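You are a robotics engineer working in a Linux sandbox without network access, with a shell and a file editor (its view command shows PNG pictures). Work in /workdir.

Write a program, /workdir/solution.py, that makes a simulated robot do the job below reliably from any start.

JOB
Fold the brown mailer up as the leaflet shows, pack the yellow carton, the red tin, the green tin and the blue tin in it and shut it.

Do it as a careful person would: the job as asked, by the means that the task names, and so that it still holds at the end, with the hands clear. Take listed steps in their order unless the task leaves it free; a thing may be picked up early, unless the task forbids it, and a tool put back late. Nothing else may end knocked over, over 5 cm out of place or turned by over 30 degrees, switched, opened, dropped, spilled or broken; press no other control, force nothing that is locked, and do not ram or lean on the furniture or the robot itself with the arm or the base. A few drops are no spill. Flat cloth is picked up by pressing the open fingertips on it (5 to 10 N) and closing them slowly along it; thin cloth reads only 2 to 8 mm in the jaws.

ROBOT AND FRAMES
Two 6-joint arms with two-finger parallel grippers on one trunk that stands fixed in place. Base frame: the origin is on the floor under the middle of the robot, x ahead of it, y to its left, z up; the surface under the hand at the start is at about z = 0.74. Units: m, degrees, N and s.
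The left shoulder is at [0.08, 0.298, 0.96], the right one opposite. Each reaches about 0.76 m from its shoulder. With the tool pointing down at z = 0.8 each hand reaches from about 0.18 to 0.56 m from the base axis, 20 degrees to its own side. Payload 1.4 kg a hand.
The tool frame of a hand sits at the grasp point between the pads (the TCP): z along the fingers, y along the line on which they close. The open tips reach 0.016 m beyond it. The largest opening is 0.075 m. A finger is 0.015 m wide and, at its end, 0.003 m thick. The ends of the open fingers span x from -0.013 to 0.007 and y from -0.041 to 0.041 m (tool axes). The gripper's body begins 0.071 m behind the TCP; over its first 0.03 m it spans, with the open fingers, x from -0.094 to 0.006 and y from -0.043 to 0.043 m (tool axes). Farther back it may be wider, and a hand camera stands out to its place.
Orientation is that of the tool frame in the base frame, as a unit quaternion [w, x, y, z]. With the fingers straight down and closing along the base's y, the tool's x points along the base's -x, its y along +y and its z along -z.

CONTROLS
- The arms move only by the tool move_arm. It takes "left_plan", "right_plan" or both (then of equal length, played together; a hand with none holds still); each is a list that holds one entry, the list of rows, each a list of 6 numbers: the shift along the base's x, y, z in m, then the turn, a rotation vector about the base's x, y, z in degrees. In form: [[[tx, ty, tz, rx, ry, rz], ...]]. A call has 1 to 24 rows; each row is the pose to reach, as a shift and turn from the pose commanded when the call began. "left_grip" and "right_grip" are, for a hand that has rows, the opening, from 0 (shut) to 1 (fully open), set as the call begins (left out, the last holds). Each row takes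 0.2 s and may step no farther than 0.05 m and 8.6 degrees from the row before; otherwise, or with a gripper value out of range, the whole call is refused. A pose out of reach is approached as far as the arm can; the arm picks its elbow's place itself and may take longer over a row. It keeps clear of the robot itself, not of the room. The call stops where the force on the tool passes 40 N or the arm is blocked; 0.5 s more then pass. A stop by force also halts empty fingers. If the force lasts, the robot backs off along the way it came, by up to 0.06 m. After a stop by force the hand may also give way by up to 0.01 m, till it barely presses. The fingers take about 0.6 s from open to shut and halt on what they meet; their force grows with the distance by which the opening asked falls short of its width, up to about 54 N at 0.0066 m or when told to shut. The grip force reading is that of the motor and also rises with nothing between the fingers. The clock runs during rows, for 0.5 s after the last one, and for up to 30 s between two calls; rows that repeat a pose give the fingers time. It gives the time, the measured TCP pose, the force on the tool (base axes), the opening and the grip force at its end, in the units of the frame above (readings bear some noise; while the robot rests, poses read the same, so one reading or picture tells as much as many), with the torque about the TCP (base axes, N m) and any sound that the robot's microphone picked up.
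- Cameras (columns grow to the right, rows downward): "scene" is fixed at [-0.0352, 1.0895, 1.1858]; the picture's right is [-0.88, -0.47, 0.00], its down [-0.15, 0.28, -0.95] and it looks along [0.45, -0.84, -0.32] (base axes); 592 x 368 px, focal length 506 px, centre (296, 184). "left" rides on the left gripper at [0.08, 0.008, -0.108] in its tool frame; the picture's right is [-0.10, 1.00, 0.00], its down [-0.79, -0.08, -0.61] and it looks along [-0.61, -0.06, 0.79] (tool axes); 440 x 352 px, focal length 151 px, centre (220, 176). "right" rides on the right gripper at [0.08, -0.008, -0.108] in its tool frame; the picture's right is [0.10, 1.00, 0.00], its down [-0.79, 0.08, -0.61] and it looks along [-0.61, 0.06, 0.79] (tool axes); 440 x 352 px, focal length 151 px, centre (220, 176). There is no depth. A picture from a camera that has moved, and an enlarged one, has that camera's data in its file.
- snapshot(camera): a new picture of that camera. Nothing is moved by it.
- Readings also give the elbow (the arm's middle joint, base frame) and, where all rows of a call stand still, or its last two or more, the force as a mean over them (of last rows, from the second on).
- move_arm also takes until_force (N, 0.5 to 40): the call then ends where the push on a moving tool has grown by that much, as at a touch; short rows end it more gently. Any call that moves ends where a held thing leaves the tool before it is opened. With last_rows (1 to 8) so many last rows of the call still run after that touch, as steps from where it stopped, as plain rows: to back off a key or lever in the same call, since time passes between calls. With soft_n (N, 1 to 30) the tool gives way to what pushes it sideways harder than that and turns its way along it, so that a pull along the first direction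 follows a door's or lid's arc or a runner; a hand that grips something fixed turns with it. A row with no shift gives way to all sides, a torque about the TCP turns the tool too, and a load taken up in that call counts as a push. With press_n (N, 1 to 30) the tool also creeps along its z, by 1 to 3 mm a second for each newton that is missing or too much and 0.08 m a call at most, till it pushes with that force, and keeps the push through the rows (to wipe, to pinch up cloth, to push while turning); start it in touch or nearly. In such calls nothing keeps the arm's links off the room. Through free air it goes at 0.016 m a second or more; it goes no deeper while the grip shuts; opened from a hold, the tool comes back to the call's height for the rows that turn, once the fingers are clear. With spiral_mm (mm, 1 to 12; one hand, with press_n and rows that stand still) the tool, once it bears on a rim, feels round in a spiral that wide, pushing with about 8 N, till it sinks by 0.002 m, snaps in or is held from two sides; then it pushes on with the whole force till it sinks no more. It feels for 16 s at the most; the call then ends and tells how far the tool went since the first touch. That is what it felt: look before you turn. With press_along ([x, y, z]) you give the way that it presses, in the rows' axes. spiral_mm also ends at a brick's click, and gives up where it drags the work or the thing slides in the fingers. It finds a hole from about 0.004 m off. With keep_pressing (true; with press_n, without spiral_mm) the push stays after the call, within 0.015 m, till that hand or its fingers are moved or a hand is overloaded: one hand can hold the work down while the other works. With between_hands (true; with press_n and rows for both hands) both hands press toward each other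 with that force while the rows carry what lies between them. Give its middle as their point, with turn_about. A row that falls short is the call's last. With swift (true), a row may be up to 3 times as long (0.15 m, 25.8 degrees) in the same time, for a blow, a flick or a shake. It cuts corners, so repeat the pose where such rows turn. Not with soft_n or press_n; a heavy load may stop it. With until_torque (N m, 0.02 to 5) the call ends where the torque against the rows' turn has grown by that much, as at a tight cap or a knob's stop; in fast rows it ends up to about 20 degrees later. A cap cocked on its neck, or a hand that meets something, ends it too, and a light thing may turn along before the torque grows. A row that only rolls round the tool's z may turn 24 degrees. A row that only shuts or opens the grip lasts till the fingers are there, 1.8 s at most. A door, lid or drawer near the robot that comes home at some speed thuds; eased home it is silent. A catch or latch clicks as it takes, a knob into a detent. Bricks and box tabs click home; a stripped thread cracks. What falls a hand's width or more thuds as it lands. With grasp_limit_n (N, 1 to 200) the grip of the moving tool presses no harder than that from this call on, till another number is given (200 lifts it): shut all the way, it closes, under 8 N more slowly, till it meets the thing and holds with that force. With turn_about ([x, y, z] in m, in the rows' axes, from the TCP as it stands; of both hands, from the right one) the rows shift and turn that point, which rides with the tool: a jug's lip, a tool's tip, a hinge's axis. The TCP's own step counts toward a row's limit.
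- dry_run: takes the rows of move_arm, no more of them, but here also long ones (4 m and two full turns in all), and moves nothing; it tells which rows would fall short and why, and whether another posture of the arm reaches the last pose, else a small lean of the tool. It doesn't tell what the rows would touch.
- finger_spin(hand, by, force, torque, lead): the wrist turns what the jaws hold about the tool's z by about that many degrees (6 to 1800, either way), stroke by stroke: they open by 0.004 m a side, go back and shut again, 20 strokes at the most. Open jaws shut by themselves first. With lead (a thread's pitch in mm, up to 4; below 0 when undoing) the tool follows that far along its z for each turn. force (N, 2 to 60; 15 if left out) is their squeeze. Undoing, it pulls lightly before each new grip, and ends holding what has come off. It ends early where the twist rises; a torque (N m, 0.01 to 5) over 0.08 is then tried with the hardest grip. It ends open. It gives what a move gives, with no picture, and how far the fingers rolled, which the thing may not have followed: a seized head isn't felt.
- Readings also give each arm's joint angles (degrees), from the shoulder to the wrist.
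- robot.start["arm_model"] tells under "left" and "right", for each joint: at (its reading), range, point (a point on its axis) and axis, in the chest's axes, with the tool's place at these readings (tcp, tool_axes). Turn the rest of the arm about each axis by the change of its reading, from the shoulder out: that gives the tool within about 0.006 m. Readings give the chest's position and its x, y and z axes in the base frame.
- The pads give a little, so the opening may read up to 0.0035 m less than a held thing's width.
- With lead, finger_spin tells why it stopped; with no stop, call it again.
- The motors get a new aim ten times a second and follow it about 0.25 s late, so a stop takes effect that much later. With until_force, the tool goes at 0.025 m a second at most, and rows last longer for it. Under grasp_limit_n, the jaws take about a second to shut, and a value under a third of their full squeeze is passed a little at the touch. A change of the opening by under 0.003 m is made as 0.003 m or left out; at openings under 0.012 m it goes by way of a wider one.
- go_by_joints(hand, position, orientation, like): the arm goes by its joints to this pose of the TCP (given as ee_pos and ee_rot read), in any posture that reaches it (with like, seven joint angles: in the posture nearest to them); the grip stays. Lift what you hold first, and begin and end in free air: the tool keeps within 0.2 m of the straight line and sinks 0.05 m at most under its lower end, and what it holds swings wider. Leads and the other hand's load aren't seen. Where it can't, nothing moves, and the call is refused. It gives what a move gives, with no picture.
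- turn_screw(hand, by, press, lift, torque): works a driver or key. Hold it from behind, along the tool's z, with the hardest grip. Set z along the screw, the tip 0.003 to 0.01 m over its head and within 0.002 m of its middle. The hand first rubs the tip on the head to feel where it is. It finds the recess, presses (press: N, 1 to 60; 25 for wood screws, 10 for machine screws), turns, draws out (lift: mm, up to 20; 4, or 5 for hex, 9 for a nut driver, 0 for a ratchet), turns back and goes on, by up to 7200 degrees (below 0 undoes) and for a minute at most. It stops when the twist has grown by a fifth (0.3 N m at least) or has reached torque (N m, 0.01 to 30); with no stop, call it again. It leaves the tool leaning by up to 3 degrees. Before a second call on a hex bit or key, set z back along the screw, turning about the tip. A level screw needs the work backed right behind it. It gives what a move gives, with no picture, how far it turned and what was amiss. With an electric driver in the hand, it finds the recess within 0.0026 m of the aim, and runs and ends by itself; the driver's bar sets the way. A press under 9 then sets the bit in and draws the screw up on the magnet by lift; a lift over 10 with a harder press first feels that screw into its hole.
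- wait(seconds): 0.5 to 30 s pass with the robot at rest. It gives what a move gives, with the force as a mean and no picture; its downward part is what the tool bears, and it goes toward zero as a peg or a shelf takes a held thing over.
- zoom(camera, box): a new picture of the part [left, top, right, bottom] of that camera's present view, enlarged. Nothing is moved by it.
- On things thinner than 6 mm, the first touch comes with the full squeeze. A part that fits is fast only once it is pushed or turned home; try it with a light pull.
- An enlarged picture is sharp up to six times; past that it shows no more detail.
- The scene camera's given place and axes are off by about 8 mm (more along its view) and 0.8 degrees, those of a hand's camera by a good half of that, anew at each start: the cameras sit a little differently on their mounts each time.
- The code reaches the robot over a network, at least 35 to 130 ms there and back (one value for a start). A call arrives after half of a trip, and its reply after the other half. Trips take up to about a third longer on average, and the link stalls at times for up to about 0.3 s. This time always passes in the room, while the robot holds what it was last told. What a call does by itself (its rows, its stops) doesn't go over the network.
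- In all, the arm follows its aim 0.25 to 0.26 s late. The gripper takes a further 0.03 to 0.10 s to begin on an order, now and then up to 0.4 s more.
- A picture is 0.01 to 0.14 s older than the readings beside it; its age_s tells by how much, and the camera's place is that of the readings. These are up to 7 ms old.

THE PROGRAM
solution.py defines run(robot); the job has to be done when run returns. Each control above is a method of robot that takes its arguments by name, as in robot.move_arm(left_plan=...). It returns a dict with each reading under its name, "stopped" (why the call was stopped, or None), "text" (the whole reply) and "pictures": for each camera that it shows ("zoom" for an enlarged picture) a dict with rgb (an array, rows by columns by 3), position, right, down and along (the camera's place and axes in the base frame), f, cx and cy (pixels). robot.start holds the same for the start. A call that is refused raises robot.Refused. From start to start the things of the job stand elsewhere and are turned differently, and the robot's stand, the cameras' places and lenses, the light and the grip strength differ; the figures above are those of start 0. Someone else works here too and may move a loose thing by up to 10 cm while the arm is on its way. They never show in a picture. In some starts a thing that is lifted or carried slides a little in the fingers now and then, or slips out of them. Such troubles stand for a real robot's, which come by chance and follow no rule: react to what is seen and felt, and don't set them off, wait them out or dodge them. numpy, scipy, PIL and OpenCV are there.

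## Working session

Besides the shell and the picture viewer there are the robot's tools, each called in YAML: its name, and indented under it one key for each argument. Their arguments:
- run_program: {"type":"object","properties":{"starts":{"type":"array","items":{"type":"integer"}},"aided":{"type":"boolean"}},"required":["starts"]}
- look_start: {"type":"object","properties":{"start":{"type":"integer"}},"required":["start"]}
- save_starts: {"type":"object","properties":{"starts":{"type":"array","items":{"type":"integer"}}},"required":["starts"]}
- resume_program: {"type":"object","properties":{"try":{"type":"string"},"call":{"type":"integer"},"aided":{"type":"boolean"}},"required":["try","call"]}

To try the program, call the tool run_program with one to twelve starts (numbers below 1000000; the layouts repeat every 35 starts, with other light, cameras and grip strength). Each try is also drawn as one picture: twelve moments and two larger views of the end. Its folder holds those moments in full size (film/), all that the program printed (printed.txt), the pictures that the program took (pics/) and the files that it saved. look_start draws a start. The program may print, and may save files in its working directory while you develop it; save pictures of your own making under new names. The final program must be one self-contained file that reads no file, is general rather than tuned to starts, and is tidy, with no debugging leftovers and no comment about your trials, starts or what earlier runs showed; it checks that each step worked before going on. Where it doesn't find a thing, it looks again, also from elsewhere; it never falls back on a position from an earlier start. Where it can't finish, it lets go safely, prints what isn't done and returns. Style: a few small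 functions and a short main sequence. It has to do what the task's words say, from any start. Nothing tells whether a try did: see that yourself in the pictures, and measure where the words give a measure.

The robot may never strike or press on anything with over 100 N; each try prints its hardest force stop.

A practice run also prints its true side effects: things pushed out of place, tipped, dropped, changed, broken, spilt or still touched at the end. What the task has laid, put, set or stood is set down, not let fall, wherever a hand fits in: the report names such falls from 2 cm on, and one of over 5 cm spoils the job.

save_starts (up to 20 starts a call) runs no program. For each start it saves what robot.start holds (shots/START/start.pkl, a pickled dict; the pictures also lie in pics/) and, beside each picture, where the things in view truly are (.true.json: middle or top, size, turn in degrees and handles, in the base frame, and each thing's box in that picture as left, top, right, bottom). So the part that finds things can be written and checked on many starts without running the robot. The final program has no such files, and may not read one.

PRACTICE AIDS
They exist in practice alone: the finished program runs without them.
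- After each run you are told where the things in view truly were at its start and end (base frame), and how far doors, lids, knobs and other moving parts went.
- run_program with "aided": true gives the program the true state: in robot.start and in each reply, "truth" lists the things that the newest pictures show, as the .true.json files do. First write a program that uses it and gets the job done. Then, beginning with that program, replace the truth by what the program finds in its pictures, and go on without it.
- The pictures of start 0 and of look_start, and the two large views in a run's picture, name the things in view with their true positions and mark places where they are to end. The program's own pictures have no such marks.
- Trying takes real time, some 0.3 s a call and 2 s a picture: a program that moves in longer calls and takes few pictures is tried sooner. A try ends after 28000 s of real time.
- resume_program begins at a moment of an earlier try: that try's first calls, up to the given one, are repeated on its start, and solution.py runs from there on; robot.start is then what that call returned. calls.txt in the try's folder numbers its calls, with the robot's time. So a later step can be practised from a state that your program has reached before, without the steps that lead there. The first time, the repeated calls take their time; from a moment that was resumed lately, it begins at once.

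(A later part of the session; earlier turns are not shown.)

```bash
cd /workdir && cat src/30_vision.py; cat dev/lib.py dev/sheet.py dev/e8.py dev/e9.py dev/e10.py
```

```text
# ---------------------------------------------------------------- seeing the mailer

def stated_pose(picture):
    R = Rotation.from_matrix(np.array([picture['right'], picture['down'], picture['along']]).T).as_matrix()
    return pose(picture['position'], R)


class View:
    """A picture, the best guess of its camera's pose, and the doubt of that guess (mm, degrees)."""

    def __init__(self, picture, camera=None, doubt=(15, 4)):
        self.guess = self.camera = stated_pose(picture) if camera is None else camera
        self.doubt = np.repeat(doubt, 3)
        self.f, self.centre = picture['f'], np.array([picture['cx'], picture['cy']]) - 0.5
        self.rgb = cv2.GaussianBlur(picture['rgb'].astype(np.float32), (0, 0), 0.7)
        red, _, blue = np.moveaxis(self.rgb, -1, 0)
        self.warmth = (red - blue) / (red + blue + 10)
        self.tone = red - 0.5 * blue

    def project(self, points):
        local = apply(inv(self.camera), points)
        return self.f * local[..., :2] / np.maximum(local[..., 2:], 1e-3) + self.centre

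    def rays(self, pixels):
        flat = (np.asarray(pixels, float) - self.centre) / self.f
        return np.concatenate([flat, np.ones_like(flat[..., :1])], -1) @ self.camera[:3, :3].T

    def on_level(self, pixels, height):
        rays = self.rays(pixels)
        return self.camera[:3, 3] + rays * (height - self.camera[2, 3]) / np.minimum(rays[..., 2:], -1e-3)

    @staticmethod
    def sample(image, pixels, outside=np.nan):
        return map_coordinates(image, [pixels[..., 1], pixels[..., 0]], order=1, cval=outside)


def outline_in(view, mailer):
    """The mailer's edge points that stand against the background in this view, with their normals in the picture."""
    frames, eye = np.array(list(mailer.frames.values()))[EDGE_PANEL], view.camera[:3, 3]
    points = (frames[:, :3, :3] @ EDGE_POINT[..., None])[..., 0] + frames[:, :3, 3]
    out, face = (frames[:, :3, :3] @ EDGE_NORMAL[..., None])[..., 0], frames[:, :3, 2]
    across = unit(np.cross(np.cross(out, face), points - eye))
    across *= np.sign(dot(across, out))[:, None]
    points = points + CARD / 2 * np.where(EDGE_CREASE[:, None], across, face * np.sign(dot(face, eye - points))[:, None])
    pixels = view.project(points)
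    good = (apply(inv(view.camera), points)[:, 2] > 0.03) & np.isfinite(view.sample(view.tone, pixels))
    good[good] = np.isinf(mailer.hits(eye, (points + 0.002 * across)[good]).min(1))
    good[good] = np.isfinite(mailer.hits(eye, (points - 0.004 * across)[good]).min(1))
    along = unit(view.project(points + 0.001 * np.cross(out, face)) - pixels)
    normals = along[:, ::-1] * [1, -1]
    normals *= np.sign(dot(normals, view.project(points + 0.001 * across) - pixels))[:, None]
    return points[good], normals[good], EDGE_PANEL[good]


def edge_misses(view, points, normals, reach):
    """How far along its normal the edge of the card lies from each point (pixels; not a number where none shows)."""
    steps = np.linspace(-reach, reach, 61)
    line = view.project(points)[:, None] + steps[:, None] * normals[:, None]

    def read(image, shift):
        return view.sample(image, line + shift * normals[:, None])

    card_ends = (read(view.warmth, -3) > 0.1) & (read(view.warmth, 4) < -0.06)
    drop = np.nan_to_num(np.where(card_ends, read(view.tone, -1) - read(view.tone, 1), 0))
    best = (drop * (1 - 0.3 * (steps / reach) ** 2)).argmax(1)
    return np.where((drop.max(1) > 10) & (best > 0) & (best < 60), steps[best], np.nan)


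def edge_rows(view, mailer, reach):
    """Misses of the outline, and how they change with the mailer's place, its creases and the camera's pose."""
    points, normals, panels = outline_in(view, mailer)
    misses = edge_misses(view, points, normals, reach)
    points, normals, panels, misses = (a[np.isfinite(misses)] for a in (points, normals, panels, misses))
    local = apply(inv(view.camera), points)
    pull = np.c_[normals, -dot(normals, local[:, :2]) / local[:, 2]] * view.f / local[:, 2:] @ view.camera[:3, :3].T

    def turning(centre, axis):
        return np.radians(dot(pull, np.cross(axis, points - centre)))

    columns = [pull[:, 0] / 1000, pull[:, 1] / 1000, turning(mailer.place[:3, 3], Z)]
    columns += [turning(mailer.point(name, 0, 0), mailer.way(name, PANELS[name].axis)) * CARRIES[panels, i]
                for i, name in enumerate(HINGES)]
    camera = np.c_[-pull / 1000, np.array([-turning(view.camera[:3, 3], axis) for axis in (X, Y, Z)]).T]
    return misses, np.array(columns).T, camera


def fit_mailer(views, guess, loose=None, slide=(5, 2), reaches=(16, 16, 10, 10, 6, 4, 3, 3)):
    """Fit the mailer and the cameras to the edges in the views.

    loose gives the doubt of crease angles (degrees), slide that of the place (mm, degrees).
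    Returns the mailer, with the doubt that is left and the number of edge points that agree.
    """
    doubt = np.r_[slide[0], slide[0], slide[1], [(loose or {}).get(name, 0.01) for name in HINGES],
                  np.ravel([view.doubt for view in views])]
    own, x, mailer = 3 + len(HINGES), np.zeros(len(doubt)), guess
    for reach in reaches:
        firmness, push, agree = np.diag(doubt ** -2.0), -x / doubt ** 2, 0
        for i, view in enumerate(views):
            misses, shape, camera = edge_rows(view, mailer, reach)
            rows = np.zeros((len(misses), len(x)))
            rows[:, :own], rows[:, own + 6 * i:own + 6 * i + 6] = shape, camera
            scatter, step = max(reach / 4, 0.6), np.zeros(len(x))
            for _ in range(4):
                weights = 0.3 / (scatter ** 2 + (misses - rows @ step) ** 2)
                step = np.linalg.solve(np.diag(doubt ** -2.0) + rows.T * weights @ rows, rows.T @ (weights * misses))
            firmness, push = firmness + rows.T * weights @ rows, push + rows.T @ (weights * misses)
            agree += (np.abs(misses) < 1).sum()
        x += np.linalg.solve(firmness, push)
        mailer = Mailer(shifted(guess.place, np.r_[x[:2] / 1000, 0, 0, 0, x[2]]),
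                        {name: guess.angles[name] + change for name, change in zip(HINGES, x[3:])})
        for view, change in zip(views, x[own:].reshape(-1, 6)):
            view.camera = shifted(view.guess, np.r_[change[:3] / 1000, change[3:]])
    left = np.sqrt(np.diag(np.linalg.inv(firmness)))
    mailer.doubt, mailer.agree = dict(zip(['x', 'y', 'yaw'] + HINGES, left)), agree
    return mailer


CELL = 0.005
GRID = np.stack(np.meshgrid(np.arange(-0.3, 1.3, CELL), np.arange(-0.9, 1.0, CELL), TABLE, indexing='ij'), -1)[:, :, 0]


def around(reach):
    span = np.arange(-reach, reach + 1) * CELL
    return np.stack(np.meshgrid(span, span, 0, indexing='ij'), -1)[:, :, 0]


def match_shape(evidence, shape, yaws):
    """The place on the table at which a shape best matches a map of it, and the share that matches."""
    half, found = len(shape) // 2, (-np.inf,)
    for yaw in yaws:
        turned = cv2.warpAffine(shape.astype(np.float32), cv2.getRotationMatrix2D((half, half), float(yaw), 1), shape.shape)
        _, score, _, (j, i) = cv2.minMaxLoc(cv2.matchTemplate(evidence.astype(np.float32), turned, cv2.TM_CCORR))
        found = max(found, (score, *GRID[i + half, j + half, :2], yaw))
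    return on_table(*found[1:]), found[0] / np.abs(shape).sum()


def find_blank(views, yaws=np.arange(-180, 180, 4)):
    """Rough place of the flat blank: the best match of its shape with brown on blue in the views."""
    warmths = [view.sample(view.warmth, view.project(GRID), 0) for view in views]
    beyond = np.min([panel.beyond(around(68)) for panel in PANELS.values()], 0)
    place, share = match_shape(sum((warmth > 0.14) * 1.0 - (warmth < -0.1) for warmth in warmths),
                               np.where(beyond < 0.001, 1, np.where(beyond < 0.04, -1, 0)), yaws)
    return Mailer(place), share


# ---------------------------------------------------------------- seeing the leaflet and the goods

LEAFLET_WIDTH, LEAFLET_HEIGHT, LEAFLET_LEAN = 0.425, 0.27, 0.13
GOODS = {'yellow carton': (0.075, 0.04, 0.022), 'red tin': (0.048, 0.048, 0.02),
         'green tin': (0.048, 0.048, 0.02), 'blue tin': (0.048, 0.048, 0.02)}
COMPASS = np.array([(cosd(a), sind(a)) for a in range(0, 360, 15)])


def find_leaflet(view):
    """The pose of the leaflet's lower right corner, from where its white foot meets the blue table."""
    pixels = view.project(GRID)
    warmth, light = view.sample(view.warmth, pixels, np.nan), view.sample(view.rgb[..., 0], pixels, 0)
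    table = (warmth < -0.07) & (light > 20)
    paper = (np.abs(warmth - 0.03) < 0.1) & (light > 1.5 * np.median(light[table]))
    x, y, _ = np.moveaxis(around(60), -1, 0)
    strip = (np.abs(x) < 0.018) & (np.abs(y) < LEAFLET_WIDTH / 2 + 0.05)
    shape = strip * np.where((x > 0) & (np.abs(y) < LEAFLET_WIDTH / 2), 1.0, -1.0) * np.where(y < -0.16, 3, 1)
    place, _ = match_shape((paper * 1.0 - table) * (GRID[..., 0] < 0.8) * (GRID[..., 1] > 0), shape, np.arange(-50, 51, 2))
    return place @ pose(-LEAFLET_WIDTH / 2 * Y)


class Item:
    """One of the goods, with the pose of the middle of its foot."""

    def __init__(self, name, place):
        self.name, self.place, self.size, self.round = name, place, np.array(GOODS[name]), 'tin' in name

    def coloured(self):
        """Corners of the coloured part: all of the carton, or the lid of a tin."""
        rim = COMPASS if self.round else [(1, 1), (1, -1), (-1, -1), (-1, 1)]
        return np.array([(x / 2, y / 2, z) for x, y in rim for z in (0.6 * self.round, 0.97)]) * self.size

    def distance(self, points):
        local = apply(inv(self.place), points)
        beyond = np.abs(local - self.size * Z / 2) - self.size / 2
        if self.round:
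            beyond[..., 0] = beyond[..., 1] = (np.hypot(local[..., 0], local[..., 1]) - self.size[0] / 2) / 2 ** 0.5
        return np.linalg.norm(np.maximum(beyond, 0), axis=-1)


def colour_mask(view, name):
    red, green, blue = np.moveaxis(np.log(view.rgb + 8), -1, 0)
    red, blue = red - green, blue - green
    return {'yellow': (blue < -0.62) & (red < 0.35), 'red': (red > 0.48) & (blue > -0.35),
            'green': (red < -0.33) & (blue < -0.05), 'blue': (blue > 0.35) & (red < -0.1)}[name.split()[0]]


def find_item(view, name, height=TABLE):
    """The item that best fits a patch of its colour in the view, and how well (m); None where there is no such patch."""
    mask = colour_mask(view, name)
    count, labels = cv2.connectedComponents(cv2.dilate(mask.astype(np.uint8), np.ones((9, 9))))
    sizes = np.bincount(labels[mask], minlength=count)
    corners, fits = Item(name, np.eye(4)).coloured(), []
    for label in [label for label in np.argsort(-sizes)[:2] if sizes[label] >= 12]:
        pixels = np.argwhere(mask & (labels == label))[:, ::-1]
        extent, start = (pixels @ COMPASS.T).max(0) + 0.4, view.on_level(pixels.mean(0), height + 0.015)
        scale = apply(inv(view.camera), start)[2] / view.f

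        def place(x):
            return pose([start[0] + x[0] / 1000, start[1] + x[1] / 1000, height], rot(Z, x[2]))

        def misses(x):
            return np.r_[((view.project(apply(place(x), corners)) @ COMPASS.T).max(0) - extent) * scale * 1000, x[2] * 1e-4]

        for yaw in (0,) if 'tin' in name else (0, 45, 90, 135):
            fit = least_squares(misses, [0, 0, yaw], loss='soft_l1', f_scale=1.5, max_nfev=20)
            fits.append((np.abs(fit.fun).mean() / 1000 + scale / 2, Item(name, place(fit.x))))
    return min(fits, key=lambda fit: fit[0])[::-1] if fits else (None, np.inf)
import glob,pickle,json,sys,os
for f in sorted(glob.glob('/workdir/src/*.py')): exec(open(f).read())
from PIL import Image
np.set_printoptions(precision=2,suppress=True,linewidth=200)
def rundir(run):
    return sorted(glob.glob('/workdir/runs/*'))[-1] if run=='last' else glob.glob('/workdir/runs/'+run+'*')[0]
def load(run='last'):
    return pickle.load(open(rundir(run)+'/log.pkl','rb'))
def shot(s):
    d=pickle.load(open(f'/workdir/shots/{s}/start.pkl','rb')); T={}
    for c in ('scene','left','right'):
        for t in json.load(open(f'/workdir/shots/{s}/pics/000_{c}.true.json'))['things']: T[t['name']]=t
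    return d,T
def xyyaw(T): return np.array([T[0,3]*1000,T[1,3]*1000,angle(T[1,0],T[0,0])])
def why_not(cell, arm, ways, shapes, gap=0, touched=(), ignored=(), beside=None, count=1, depth=0.03, top=6):
    cost, tools = (np.array(column) for column in zip(*ways)); joints = arm.joints_for(tools); reach = joint_room(joints).min(1)
    keep=np.nonzero(reach>3)[0][:1500]; print(len(ways),'ways',len(keep),'in reach; best reach',reach.max())
    if not len(keep):
        i=reach.argmax(); print(joints[i]); return []
    cats={}
    for step,shape in enumerate(shapes):
        centres, radii = balls = arm.balls(joints[keep, step], np.broadcast_to(gap,len(shapes))[step])
        back = np.r_[np.tile(TIP[2] - FINGER[:, 2], 2), np.ones(len(radii) - 2 * len(FINGER))]
        g={'fixed':cell.fixed_gaps(balls),'table':(centres[..., 2] - TABLE - radii)[:, back > 0.03].min(1) * 2}
        for n in PANELS:
            if n in ignored: continue
            m=back>depth if n in touched else back>-1
            g[n]=(shape.clearance(centres[:,m],[n])-radii[m]).min(1)
        if beside is not None: g['beside']=(ball_gaps(coarse(balls), beside) - 0.014) / 2
        for k,v in g.items(): cats[k,step]=v
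    keys=list(cats); A=np.array([cats[k] for k in keys])*1000
    for j in np.argsort(-A.min(0))[:top]:
        o=np.argsort(A[:,j])[:4]; print(keep[j],'cost',cost[keep[j]],'reach %.0f'%reach[keep[j]],tools[keep[j],0,:3,2],tools[keep[j],0,:3,0],[(keys[i],round(A[i,j],1)) for i in o])
    return []
import sys,glob,os
from PIL import Image,ImageDraw
def sheet(files,cols=3,w=592,out='/tmp/a.png'):
    ims=[Image.open(f).convert('RGB') for f in files]
    ims=[i.resize((w,int(i.height*w/i.width)),Image.LANCZOS) for i in ims]
    rows=[ims[i:i+cols] for i in range(0,len(ims),cols)]
    W=Image.new('RGB',(w*cols,sum(max(i.height for i in r) for r in rows)))
    y=0;k=0;d=ImageDraw.Draw(W)
    for r in rows:
        for j,i in enumerate(r):
            W.paste(i,(j*w,y)); d.text((j*w+3,y+3),os.path.basename(files[k])[:-4],fill=(255,255,0)); k+=1
        y+=max(i.height for i in r)
    W.save(out); print(W.size,len(files))
if __name__=='__main__':
    run=sorted(glob.glob('/workdir/runs/*'))[-1] if sys.argv[1]=='last' else glob.glob('/workdir/runs/'+sys.argv[1]+'*')[0]
    fs=[f for f in sorted(glob.glob(run+'/pics/*.png'),key=lambda f:int(os.path.basename(f).split('_')[0])) if not os.path.basename(f).startswith('000')]
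    sl=slice(*[int(p) if p else None for p in sys.argv[2].split(':')]) if len(sys.argv)>2 else slice(None)
    sheet(fs[sl],int(sys.argv[3]) if len(sys.argv)>3 else 3,int(sys.argv[4]) if len(sys.argv)>4 else 592)
def experiment(spy):
    t0=time.time()
    cell=Cell(spy); spy.cell=cell
    views=[cell.scene]+[View(spy.start['pictures'][h]) for h in SIDE]
    cell.mailer,share=find_blank(views); cell.leaflet=find_leaflet(cell.scene)
    calibrate(cell)
    vlook(cell)
    mark(cell,'cal'); print('real',time.time()-t0, time.time()%1000)
def experiment(spy):
    cell = restore(spy,'/workdir/runs/039_start14/state_pried.pkl')
    cell.mailer=cell.mailer.folded({'right top':0,'right inner':0})
    side='right'
    pry_up(cell,side+' inner',0.0633+0.001,{0:0,-0.008:1})
    tlook(cell,{side+' inner':16})
    mark(cell,'pried')
    for side in SIDE:
        arm=cell.arms[side]
        ss=[best(ear_ways(cell,arm,e),'ear') for e in ('front','back')]
        h=best(hold_ways(cell,cell.other(arm),ss,spots((0,-0.02,0.02),(0,-0.03*arm.side,-0.06*arm.side))),'hold')
        print([s.score for s in ss],h.score,h.tools[0][:3,2],apply(inv(cell.mailer.place),apply(h.tools[0],TIP))*1000)
        cell.park(arm); hold_down(cell,h); print(h.arm.force,tips(cell,h.arm))
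        for e in ('front','back'):
            s=best(ear_ways(cell,arm,e),'ear'); print(s.tools[0][:3,2],s.tools[-1][:3,2])
            sweep(cell,s,2,5,0.5,way=-s.tools[0][:3,2])
            cell.follow(arm,s.tools[-2:-6:-1]); let_go(cell,arm,-0.05*arm.tool[:3,2]); peek(cell,'released')
            tlook(cell,{f'{side} {e} ear':75},scene=False)
        let_go(cell,h.arm,-0.08*h.arm.tool[:3,2])
        mark(cell,side+'ears')
def experiment(spy):
    cell = restore(spy,'/workdir/runs/040_start14/state_rightears.pkl')
    arm=cell.arms['left']
    s,h=with_hold(cell,side_wall_ways(cell,arm),spots((0,-0.02,0.02),(-0.03*arm.side,-0.06*arm.side)),'side')
    cell.park(arm); hold_down(cell,h); print(h.arm.force,tips(cell,h.arm))
    p=apply(cell.mailer.place,[0,0.1,0.06])
    def st(tag): print('  ',tips(cell,arm),arm.force,f'{arm.gap*1000:.1f}'); peek(cell,tag,p,0.25)
    approach(cell,arm,s.tools[0]); cell.follow(arm,s.tools[:2],pace=0.006)
    for i,(t,g) in enumerate(zip(s.tools[2:],s.gaps[2:])):
        why=cell.follow(arm,[t],grip=g,pace=0.008,grasp_limit_n=15); cell.make_up(arm,[1,1,i<6,1,1,1],0.5)
        if i>4: st('wrap')
        if i==6: mark(cell,'astride')
    mark(cell,'wrapped')
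    cell.follow(arm,[t],grip=0,rest=5,grasp_limit_n=15); st('squeezed')
    cell.follow(arm,[moved(t,-0.004*Z)],rest=2); st('down')
    cell.follow(arm,[moved(t,-0.004*Z)],rest=4,grip=0,grasp_limit_n=30); st('hard')
    mark(cell,'hard')
    cell.follow(arm,[t],grip=0.02,rest=3,grasp_limit_n=200); st('eased')
```

resume_program:
  try: "044_start14"
  call: 237
  aided: true

```text
start 14: the program ran to its end; ended at 484 s after 39 calls; force stops 0; side effects: none; picture: runs/046_start14/film.png
truly, at the start (base frame, m): brown mailer middle [0.372, 0.043, 0.741], turned -92.0 degrees; yellow carton middle [0.529, -0.175, 0.751], turned -54.0 degrees; brown mailer inside top [0.376, 0.043, 0.743], turned -92.0 degrees; red tin middle [0.313, 0.359, 0.75], turned 120.0 degrees; green tin middle [0.526, 0.245, 0.75], turned -123.0 degrees; blue tin middle [0.27, -0.25, 0.75], turned -76.0 degrees; brown mailer right front ear middle [0.272, -0.082, 0.741], turned to -0.0 degrees (shut 90.0, open 0.0); brown mailer right outer wall middle [0.367, -0.093, 0.741], turned to 0.0 degrees (shut 90.0, open 0.0); brown mailer front wall middle [0.276, 0.047, 0.741], turned to 0.0 degrees (shut 90.0, open 0.0); brown mailer right wall top middle [0.365, -0.129, 0.741], turned to 0.0 degrees (shut 90.0, open 0.0); brown mailer right inner wall middle [0.364, -0.164, 0.741], turned to 0.0 degrees (shut 90.0, open 0.0); brown mailer left front ear middle [0.282, 0.175, 0.741], turned to -0.0 degrees (shut 90.0, open 0.0); brown mailer left outer wall middle [0.378, 0.179, 0.741], turned to 0.0 degrees (shut 90.0, open 0.0); brown mailer left wall top middle [0.379, 0.215, 0.741], turned to 0.0 degrees (shut 90.0, open 0.0); brown mailer right back ear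 middle [0.462, -0.089, 0.741], turned to 0.0 degrees (shut 90.0, open 0.0); brown mailer left inner wall middle [0.381, 0.25, 0.741], turned to 0.0 degrees (shut 90.0, open 0.0)
truly, at the end (base frame, m): brown mailer middle [0.401, -0.058, 0.742], turned -122.0 degrees; yellow carton middle [0.427, -0.598, 0.751], turned 0.0 degrees; brown mailer inside top [0.404, -0.06, 0.743], turned -122.0 degrees; red tin middle [0.313, 0.359, 0.75], turned 120.0 degrees; green tin middle [0.422, 0.448, 0.75], turned 90.0 degrees; brown mailer left wall top middle [0.491, 0.088, 0.742], turned to -1.0 degrees (shut 90.0, open 0.0); brown mailer left inner wall middle [0.51, 0.118, 0.742], turned to 1.0 degrees (shut 90.0, open 0.0); brown mailer left outer wall middle [0.472, 0.058, 0.742], turned to 0.1 degrees (shut 90.0, open 0.0); brown mailer left front ear middle [0.389, 0.1, 0.752], turned to 0.0 degrees (shut 90.0, open 0.0); brown mailer left back ear middle [0.524, 0.017, 0.773], turned to -1.3 degrees (shut 90.0, open 0.0); brown mailer left lid wing middle [0.497, 0.019, 0.865], turned to 0.1 degrees (shut 90.0, open 0.0); brown mailer right lid wing middle [0.369, -0.173, 0.861], turned to 20.9 degrees (shut 90.0, open 0.0); brown mailer right back ear middle [0.39, -0.202, 0.773], turned to -1.3 degrees (shut 90.0, open 0.0); brown mailer lid middle [0.437, -0.08, 0.864], turned to 25.4 degrees (shut 90.0, open 0.0); brown mailer front wall middle [0.321, -0.009, 0.753], turned to 20.5 degrees (shut 90.0, open 0.0); brown mailer back wall middle [0.457, -0.092, 0.774], turned to 87.9 degrees (shut 90.0, open 0.0)
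truly, parts that move: brown mailer right front ear turns from 90 (shut) to 0 (open) degrees: -0 at the start, -1.2 to -0 on the way, -1.2 at the end; brown mailer right outer wall turns from 90 (shut) to 0 (open) degrees: 0 at the start, 0 to 0.1 on the way, 0 at the end; brown mailer front wall turns from 90 (shut) to 0 (open) degrees: 0 at the start, 0 to 27.4 on the way, 20.5 at the end; brown mailer right wall top turns from 90 (shut) to 0 (open) degrees: 0 at the start, 0 to 0 on the way, 0 at the end; brown mailer right inner wall turns from 90 (shut) to 0 (open) degrees: 0 at the start, 0 to 0 on the way, 0 at the end; brown mailer left front ear turns from 90 (shut) to 0 (open) degrees: -0 at the start, -0 to -0 on the way, 0 at the end; brown mailer left outer wall turns from 90 (shut) to 0 (open) degrees: 0 at the start, 0 to 0.5 on the way, 0.1 at the end; brown mailer left wall top turns from 90 (shut) to 0 (open) degrees: 0 at the start, -1 to 0.4 on the way, -1 at the end
5.260710537172091 9.933975104913667 [ 0.  0. -1.] [-20.  185.    2.8]
[-0.7  1.4 27.3] [-25.  184.8  -2.5 -25.  184.8  -2.5]
   [ 4.5 -2.7 -1.8] [ 1.2  1.7 27.1] None
[252] step: [402. -59. -31. 742.   0.] RW=25 back=50
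   [ 5.5 -2.6 -2.3] [ 0.5  0.8 25.9] None
[254] step: [402. -58. -31. 743.   1.] RW=25 back=65
   [ 5.1 -3.2 -4.6] [ 1.   0.2 25.6] None
[256] step: [402. -58. -31. 742.   0.] RW=25 lid=3 back=81
   [ 4.6 -1.7 -2.1] [ 1.5  0.8 25.9] None
[258] step: [402. -58. -31. 742.   0.] RW=25 lid=5 back=97
   [ 4.8 -1.7 -1.1] [-0.4  0.7 26. ] None
[260] step: [402. -58. -31. 742.   0.] RW=25 lid=5
   [ 5.8 -0.5 -1.3] [ 0.7  0.8 25.1] None
[262] step: [402. -58. -31. 742.   0.] RW=25 lid=5
   [ 1.5 -3.5  3.4] [ 1.1  1.1 26.4] None
[264] step: [401. -58. -31. 742.   0.] RW=25 lid=22 LBE=-5
   [ 0.6 -5.   7.7] [ 1.4  0.1 25.7] None
[266] step: [401. -58. -32. 742.   0.] RW=21 lid=45 LBE=-11 front=18
[268] end: [401. -58. -32. 742.   0.] RW=21 lid=45 LBE=-13 front=17
[272] released: [401. -58. -32. 742.   0.] RW=21 lid=25 front=20
[276] look: seen [396.5 -58.9 -31.9] front=20 back=95 RW=29 agree 395 | true [401. -58. -32. 742.   0.] RW=21 lid=25 front=20
      all true: RW=21 lid=25 front=20
== back: call 276
Traceback (most recent call last):
  File "solution.py", line 1336, in run
    experiment(spy)
    ~~~~~~~~~~^^^^^
  File "solution.py", line 1411, in experiment
    s,h=with_hold(cell,front_wall_ways(cell,arm),spots((0.02,0.035),(0,-0.04,-0.08)),'front')
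        ~~~~~~~~~^^^^^^^^^^^^^^^^^^^^^^^^^^^^^^^^^^^^^^^^^^^^^^^^^^^^^^^^^^^^^^^^^^^^^^^^^^^^
  File "solution.py", line 993, in with_hold
    raise Failed(f'no way to {what}')
<run_path>.Failed: no way to front
```

```bash
cd /workdir && python3 dev/sheet.py last : 4 440 && cat runs/046*/printed.txt | head -5
```

```text
(1760, 1250) 14
5.260710537172091 9.933975104913667 [ 0.  0. -1.] [-20.  185.    2.8]
[-0.7  1.4 27.3] [-25.  184.8  -2.5 -25.  184.8  -2.5]
   [ 4.5 -2.7 -1.8] [ 1.2  1.7 27.1] None
[252] step: [402. -59. -31. 742.   0.] RW=25 back=50
   [ 5.5 -2.6 -2.3] [ 0.5  0.8 25.9] None
```

View /tmp/a.png

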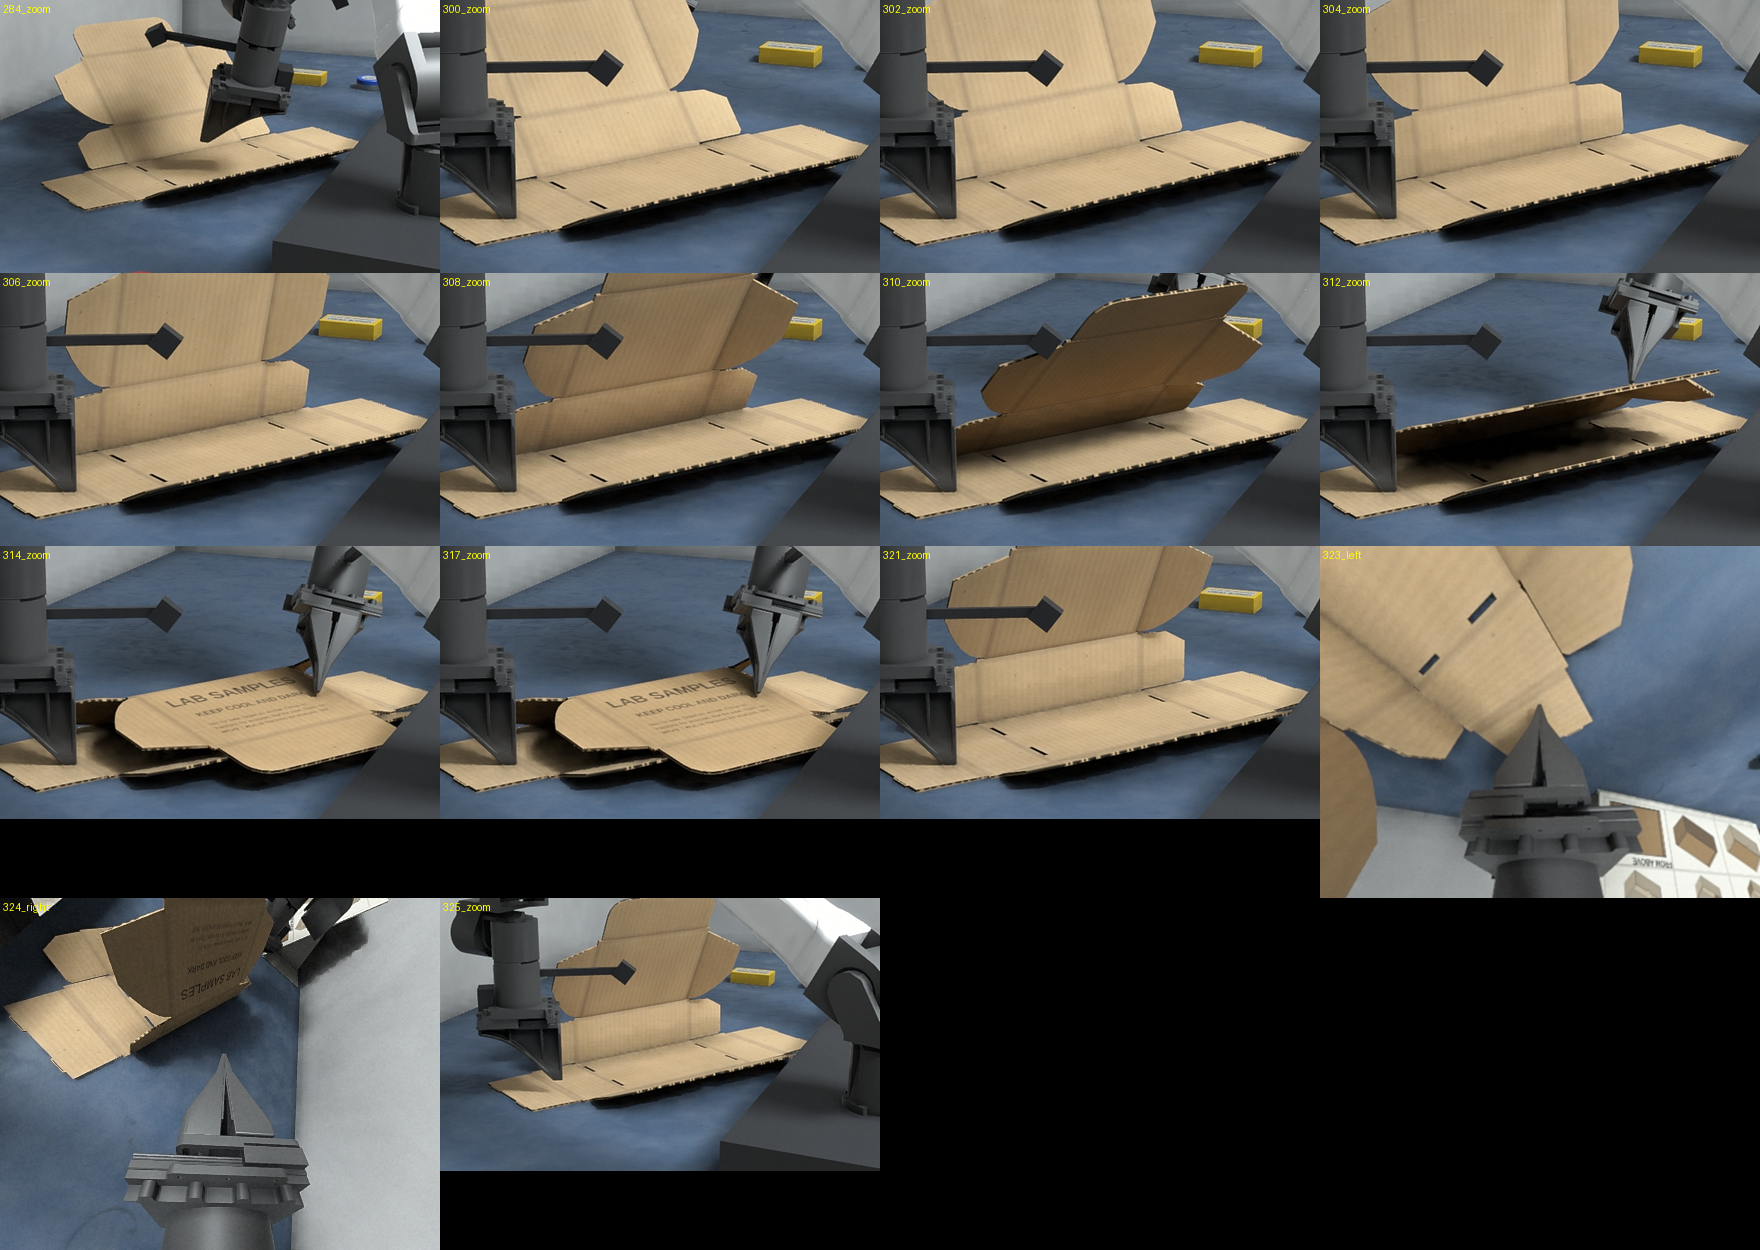

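```bash
cd /workdir && sed -n '/^def back_wall_ways/,/^def front_wall_ways/p' runs/036*/solution.py; cat dev/e6.py; grep -v '^ *\[ *-\?[0-9]*\.' runs/040*/printed.txt | cut -c1-170 | head -70; ls runs/032*/ runs/044*/; sed -n '/^def experiment/,$p' runs/044*/solution.py;  sed -n '/^def experiment/,$p' runs/039*/solution.py
```

```text
def back_wall_ways(cell, arm):
    """Ways to bring the shut fingers behind the root of the half-raised lid from the side, and to carry it over."""
    mailer, side, rest = cell.mailer, arm.side, cell.mailer.angles['back']
    shapes = [mailer.folded({'back': bend}) for bend in (rest, rest, *np.linspace(rest + 8, 134, 5))]
    ways = []
    for lean, toward, spin, cost in choices(near(52, 6, 1, 0), near(65, 15, 3, 0), near(0, 30, 6, 0)):
        path = [lay_on(shape, 'lid', leaning(lean, side * toward, spin), side * 0.078, 0.016) for shape in shapes]
        aside = [moved(path[0], mailer.way('lid', [0, side * v, -0.008])) for v in (0.05, 0)]
        ways.append((cost, aside + path[2:]))
    return rank(cell, arm, ways, shapes, touched=['lid', 'back', arm.name + ' wing'], count=3, depth=0.04)


def front_wall_ways(cell, arm):
def experiment(spy):
    cell = patched(spy)
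    for a in cell.arms.values(): a.load=np.zeros((0,4))
    cell.leaflet=find_leaflet(cell.scene); print(xyyaw(cell.leaflet))
    true_items(cell); print({k:xyyaw(v.place) for k,v in cell.items.items()})
    for a in cell.arms.values(): cell.park(a)
    for name,(x,y) in (('yellow carton',(0.42,-0.6)),('blue tin',(0.30,-0.6)),('green tin',(0.42,0.45))):
        move_item(cell,cell.items[name],[(0,on_table(x,y,a)) for a in range(0,360,30)])
    true_items(cell); print({k:xyyaw(v.place) for k,v in cell.items.items()})
    for a in cell.arms.values(): cell.park(a)
    mark(cell,'cleared')
    drag(cell,on_table(0.40,-0.06,-38)); peek(cell,'dragged')
    for a in cell.arms.values(): cell.park(a)
    M=fit_mailer([cell.view(a) for a in cell.arms.values()],cell.mailer,slide=(15,5)); print(xyyaw(M.place),M.agree); cell.mailer=M
    mark(cell,'dragged')
pry right inner right 6.839109810173367 51.49999999999999 [ 0.1  0.  -1. ]
[416] look: seen [384.1 -82.3   5.9] front=71 back=68 LI=13 RW=23 RI=14 agree 482 | true [388. -83.   6. 742.   0.] RI=16 RW=25 front=72 back=68
      all true: RI=16 RW=25 front=72 back=68
== pried: call 416
[np.float64(6.204962786440292), np.float64(5.305352167568287)] 10.0 [ 0.  0. -1.] [-20.   -0.    2.8]
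[429] step: [388. -83.   6. 741.   0.] LFE=10 front=82 LI=16 back=68
[431] step: [388. -83.   6. 741.   0.] LFE=29 front=83 LI=16 back=68
[433] step: [388. -83.   6. 741.   0.] LFE=65 front=80 LI=16 back=68
[435] step: [388. -83.   6. 741.   0.] LFE=88 front=74 back=68 LI=16
[437] step: [388. -83.   6. 741.   0.] LFE=109 front=70 back=68 LI=16
[439] step: [388. -83.   6. 741.   0.] LFE=131 front=67 back=68 LI=16
[442] end: [388. -83.   6. 741.   0.] LFE=132 front=67 back=68 LI=16
[445] released: [388. -83.   6. 741.   0.] front=67 LFE=77 LI=16 back=68
[447] look: seen [381.6 -81.3   5.6] front=66 back=67 LFE=73 LI=12 RW=24 RI=20 agree 212 | true [388. -83.   6. 741.   0.] front=67 LFE=77 LI=16 back=68
      all true: LFE=77 front=67 back=68 LI=16
[454] step: [388. -83.   6. 741.   0.] LBE=18 front=67 LI=16 back=68 LFE=77
[456] step: [388. -83.   6. 741.   0.] LBE=40 front=67 LI=16 back=68 LFE=77
[458] step: [388. -83.   6. 741.   0.] LBE=65 front=67 LI=16 LFE=77 back=68
[460] step: [388. -83.   6. 741.   0.] LBE=89 front=67 LFE=77 back=68 LI=16
[462] step: [388. -83.   6. 741.   0.] LBE=112 front=67 LFE=77 back=68 LI=16
[464] step: [388. -83.   6. 741.   0.] LBE=135 front=67 LFE=77 back=63 LI=16
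[467] end: [388. -83.   6. 741.   0.] LBE=135 front=67 LFE=77 back=63 LI=16
[470] released: [388. -83.   6. 741.   0.] front=67 LI=16 LBE=79 back=63 LFE=77
[472] look: seen [381.7 -81.9   5.8] front=65 back=65 LFE=77 LBE=81 LI=13 RW=24 RI=18 agree 207 | true [388. -83.   6. 741.   0.] front=67 LI=16 LBE=79 back=63 LFE=77
      all true: LBE=79 front=67 LFE=77 back=63 LI=16
== leftears: call 473
[np.float64(6.310082613282722), np.float64(0.9826162916778873)] 11.848956321935312 [ 0.  0. -1.] [0.  0.  2.8]
[490] step: [388. -83.   6. 741.   0.] RFE=14 front=70 back=63 RI=16 LFE=77 LBE=79
[492] step: [388. -83.   6. 741.   0.] RFE=40 front=70 back=63 RI=16 LFE=77 LBE=79
[494] step: [388. -83.   6. 741.   0.] RFE=67 front=70 back=63 RI=16 LFE=77 LBE=78
[496] step: [388. -83.   6. 741.   0.] RFE=90 front=70 back=63 RI=16 LFE=77 LBE=78
[498] step: [388. -83.   6. 741.   0.] RFE=116 front=68 back=63 LFE=77 LBE=78 RI=16
[500] step: [388. -83.   6. 741.   0.] RFE=138 front=65 back=63 LFE=77 LBE=78 RI=16
[503] end: [388. -83.   6. 741.   0.] RFE=139 front=65 back=63 LFE=77 LBE=78 RI=16
[506] released: [388. -83.   6. 741.   0.] front=65 RFE=81 back=63 RI=16 LFE=77 LBE=78
[508] look: seen [381.1 -83.8   5.7] front=64 back=64 LFE=79 LBE=77 LI=15 RFE=75 RW=23 RI=16 agree 228 | true [388. -83.   6. 741.   0.] front=65 RFE=81 back=63 RI=16 LFE
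      all true: RFE=81 front=65 back=63 LFE=77 LBE=78 RI=16
[515] step: [388. -83.   6. 741.   0.] RBE=16 front=65 back=68 RI=16 RW=25 LBE=78 LFE=77 RFE=81
[517] step: [388. -83.   6. 741.   0.] RBE=36 front=65 back=68 RI=16 RW=25 LBE=78 LFE=77 RFE=81
[519] step: [388. -83.   6. 741.   0.] RBE=63 front=65 back=68 RI=16 RFE=81 RW=25 LBE=78 LFE=77
[521] step: [388. -83.   6. 741.   0.] RBE=89 front=65 back=68 RFE=81 RW=25 RI=16 LBE=78 LFE=77
[523] step: [388. -83.   6. 741.   0.] RBE=115 front=65 back=68 RFE=81 RW=25 LBE=78 LFE=77 RI=16
[525] step: [388. -83.   6. 741.   0.] RBE=136 front=65 back=63 RFE=81 RW=25 LFE=77 LBE=78
[528] end: [388. -83.   6. 741.   0.] RBE=138 front=65 back=63 RFE=81 RW=25 LFE=77 LBE=78
[531] released: [388. -83.   6. 741.   0.] front=65 back=63 RBE=80 RI=16 RW=25 LFE=77 LBE=78 RFE=81
[533] look: seen [381.3 -84.6   5.7] front=64 back=64 LFE=77 LBE=77 LI=17 RFE=81 RBE=79 RW=23 RI=15 agree 168 | true [388. -83.   6. 741.   0.] front=65 back=63 RBE=80 RI
      all true: RBE=80 front=65 back=63 RFE=81 RW=25 LFE=77 LBE=78 RI=16
== rightears: call 534
runs/032_start14/:
calls.txt
film
film.png
log.pkl
pics
printed.txt
solution.py
state_back.pkl
state_front.pkl
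state_held.pkl
state_wing.pkl

runs/044_start14/:
calls.txt
film
film.png
log.pkl
pics
printed.txt
solution.py
state_back.pkl
state_front.pkl
state_held.pkl
state_lifted.pkl
def experiment(spy):
    cell = restore(spy,'/workdir/runs/032_start14/state_front.pkl')
    cell.mailer=cell.mailer.folded({'front':5})
    pry_up(cell,'front',0.0646,{-0.05:0,0.05:0,-0.075:2,0.075:2}); tlook(cell,{'front':18})
    arm=cell.arms['right']
    s,h=with_hold(cell,lid_lift_ways(cell,arm),spots((0.0,-0.015),(0.03,0.06)),'lid'); print(s.score,h.score)
    cell.park(arm); hold_down(cell,h); print(h.arm.force,tips(cell,h.arm)); vlook(cell,{'front':5},scene=False)
    s=best(lid_lift_ways(cell,arm),'lid')
    approach(cell,arm,s.tools[0]); cell.follow(arm,s.tools[:3],pace=0.006); cell.shove(arm,s.tools[3:],0.5); peek(cell,'lifted')
    arm.slacken(); cell.follow(arm,s.tools[[5,4]]); let_go(cell,arm,-0.08*arm.tool[:3,2])
    let_go(cell,h.arm,-0.05*h.arm.tool[:3,2])
    tlook(cell,{'back':48,'right wing':25})
    mark(cell,'lifted')
    s,h=with_hold(cell,back_wall_ways(cell,arm),spots((-0.02,-0.03,-0.04),(0.04,0.06,0.08)),'back',6)
    print(s.score,h.score,h.tools[0][:3,2],apply(inv(cell.mailer.place),apply(h.tools[0],TIP))*1000)
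    hold_down(cell,h); print(h.arm.force,tips(cell,h.arm))
    approach(cell,arm,s.tools[0],way=-s.tools[0][:3,2]); cell.follow(arm,s.tools[:2],pace=0.006); cell.shove(arm,s.tools[2:6]); peek(cell,'half')
    cell.mailer=s.shapes[5]; let_go(cell,h.arm,-0.08*h.arm.tool[:3,2]); cell.park(h.arm); peek(cell,'alone')
    go(cell,arm,s.tools[6:]); cell.robot.wait(seconds=10); peek(cell,'end'); arm.slacken()
    cell.follow(arm,s.tools[-2:-6:-1]); let_go(cell,arm,-0.08*arm.tool[:3,2]); peek(cell,'released')
    tlook(cell,{'back':90})
    mark(cell,'back')
    arm=cell.arms['left']
    s,h=with_hold(cell,front_wall_ways(cell,arm),spots((0.02,0.0),(0,-0.04,-0.08)),'front',9)
    print(s.score,h.score,s.tools[0][:3,2],h.tools[0][:3,2],apply(inv(cell.mailer.place),apply(h.tools[0],TIP))*1000)
    cell.park(arm); hold_down(cell,h); print(h.arm.force,tips(cell,h.arm)); peek(cell,'held'); mark(cell,'held')
    approach(cell,arm,s.tools[0]); cell.follow(arm,s.tools[:2],pace=0.006); go(cell,arm,s.tools[2:9])
    cell.mailer=s.shapes[8]; let_go(cell,h.arm,-0.08*h.arm.tool[:3,2]); cell.park(h.arm); peek(cell,'alone')
    go(cell,arm,s.tools[9:]); cell.robot.wait(seconds=10); peek(cell,'end'); arm.slacken()
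    cell.follow(arm,s.tools[-2:-7:-1]); let_go(cell,arm,-0.06*arm.tool[:3,2]); peek(cell,'released')
    tlook(cell,{'front':95})
    mark(cell,'front')
def experiment(spy):
    cell = restore(spy,'/workdir/runs/036_start14/state_front.pkl')
    goal=on_table(0.38,-0.08,8)
    for i in range(3):
        if np.max(np.divide(distance(cell.mailer.place,goal),(0.015,4)))<1: break
        drag(cell,goal); vlook(cell,{'back':5,'front':5,'lid':3},slide=(20,8))
    mark(cell,'pose2')
    for side in SIDE:
        pry_up(cell,side+' inner',0.0633,near(0,0.02,2,1))
        cell.mailer=cell.mailer.folded({side+' inner':12,side+' top':8})
        vlook(cell,{'back':3,'front':3,side+' inner':8,side+' top':8})
    mark(cell,'pried')
```

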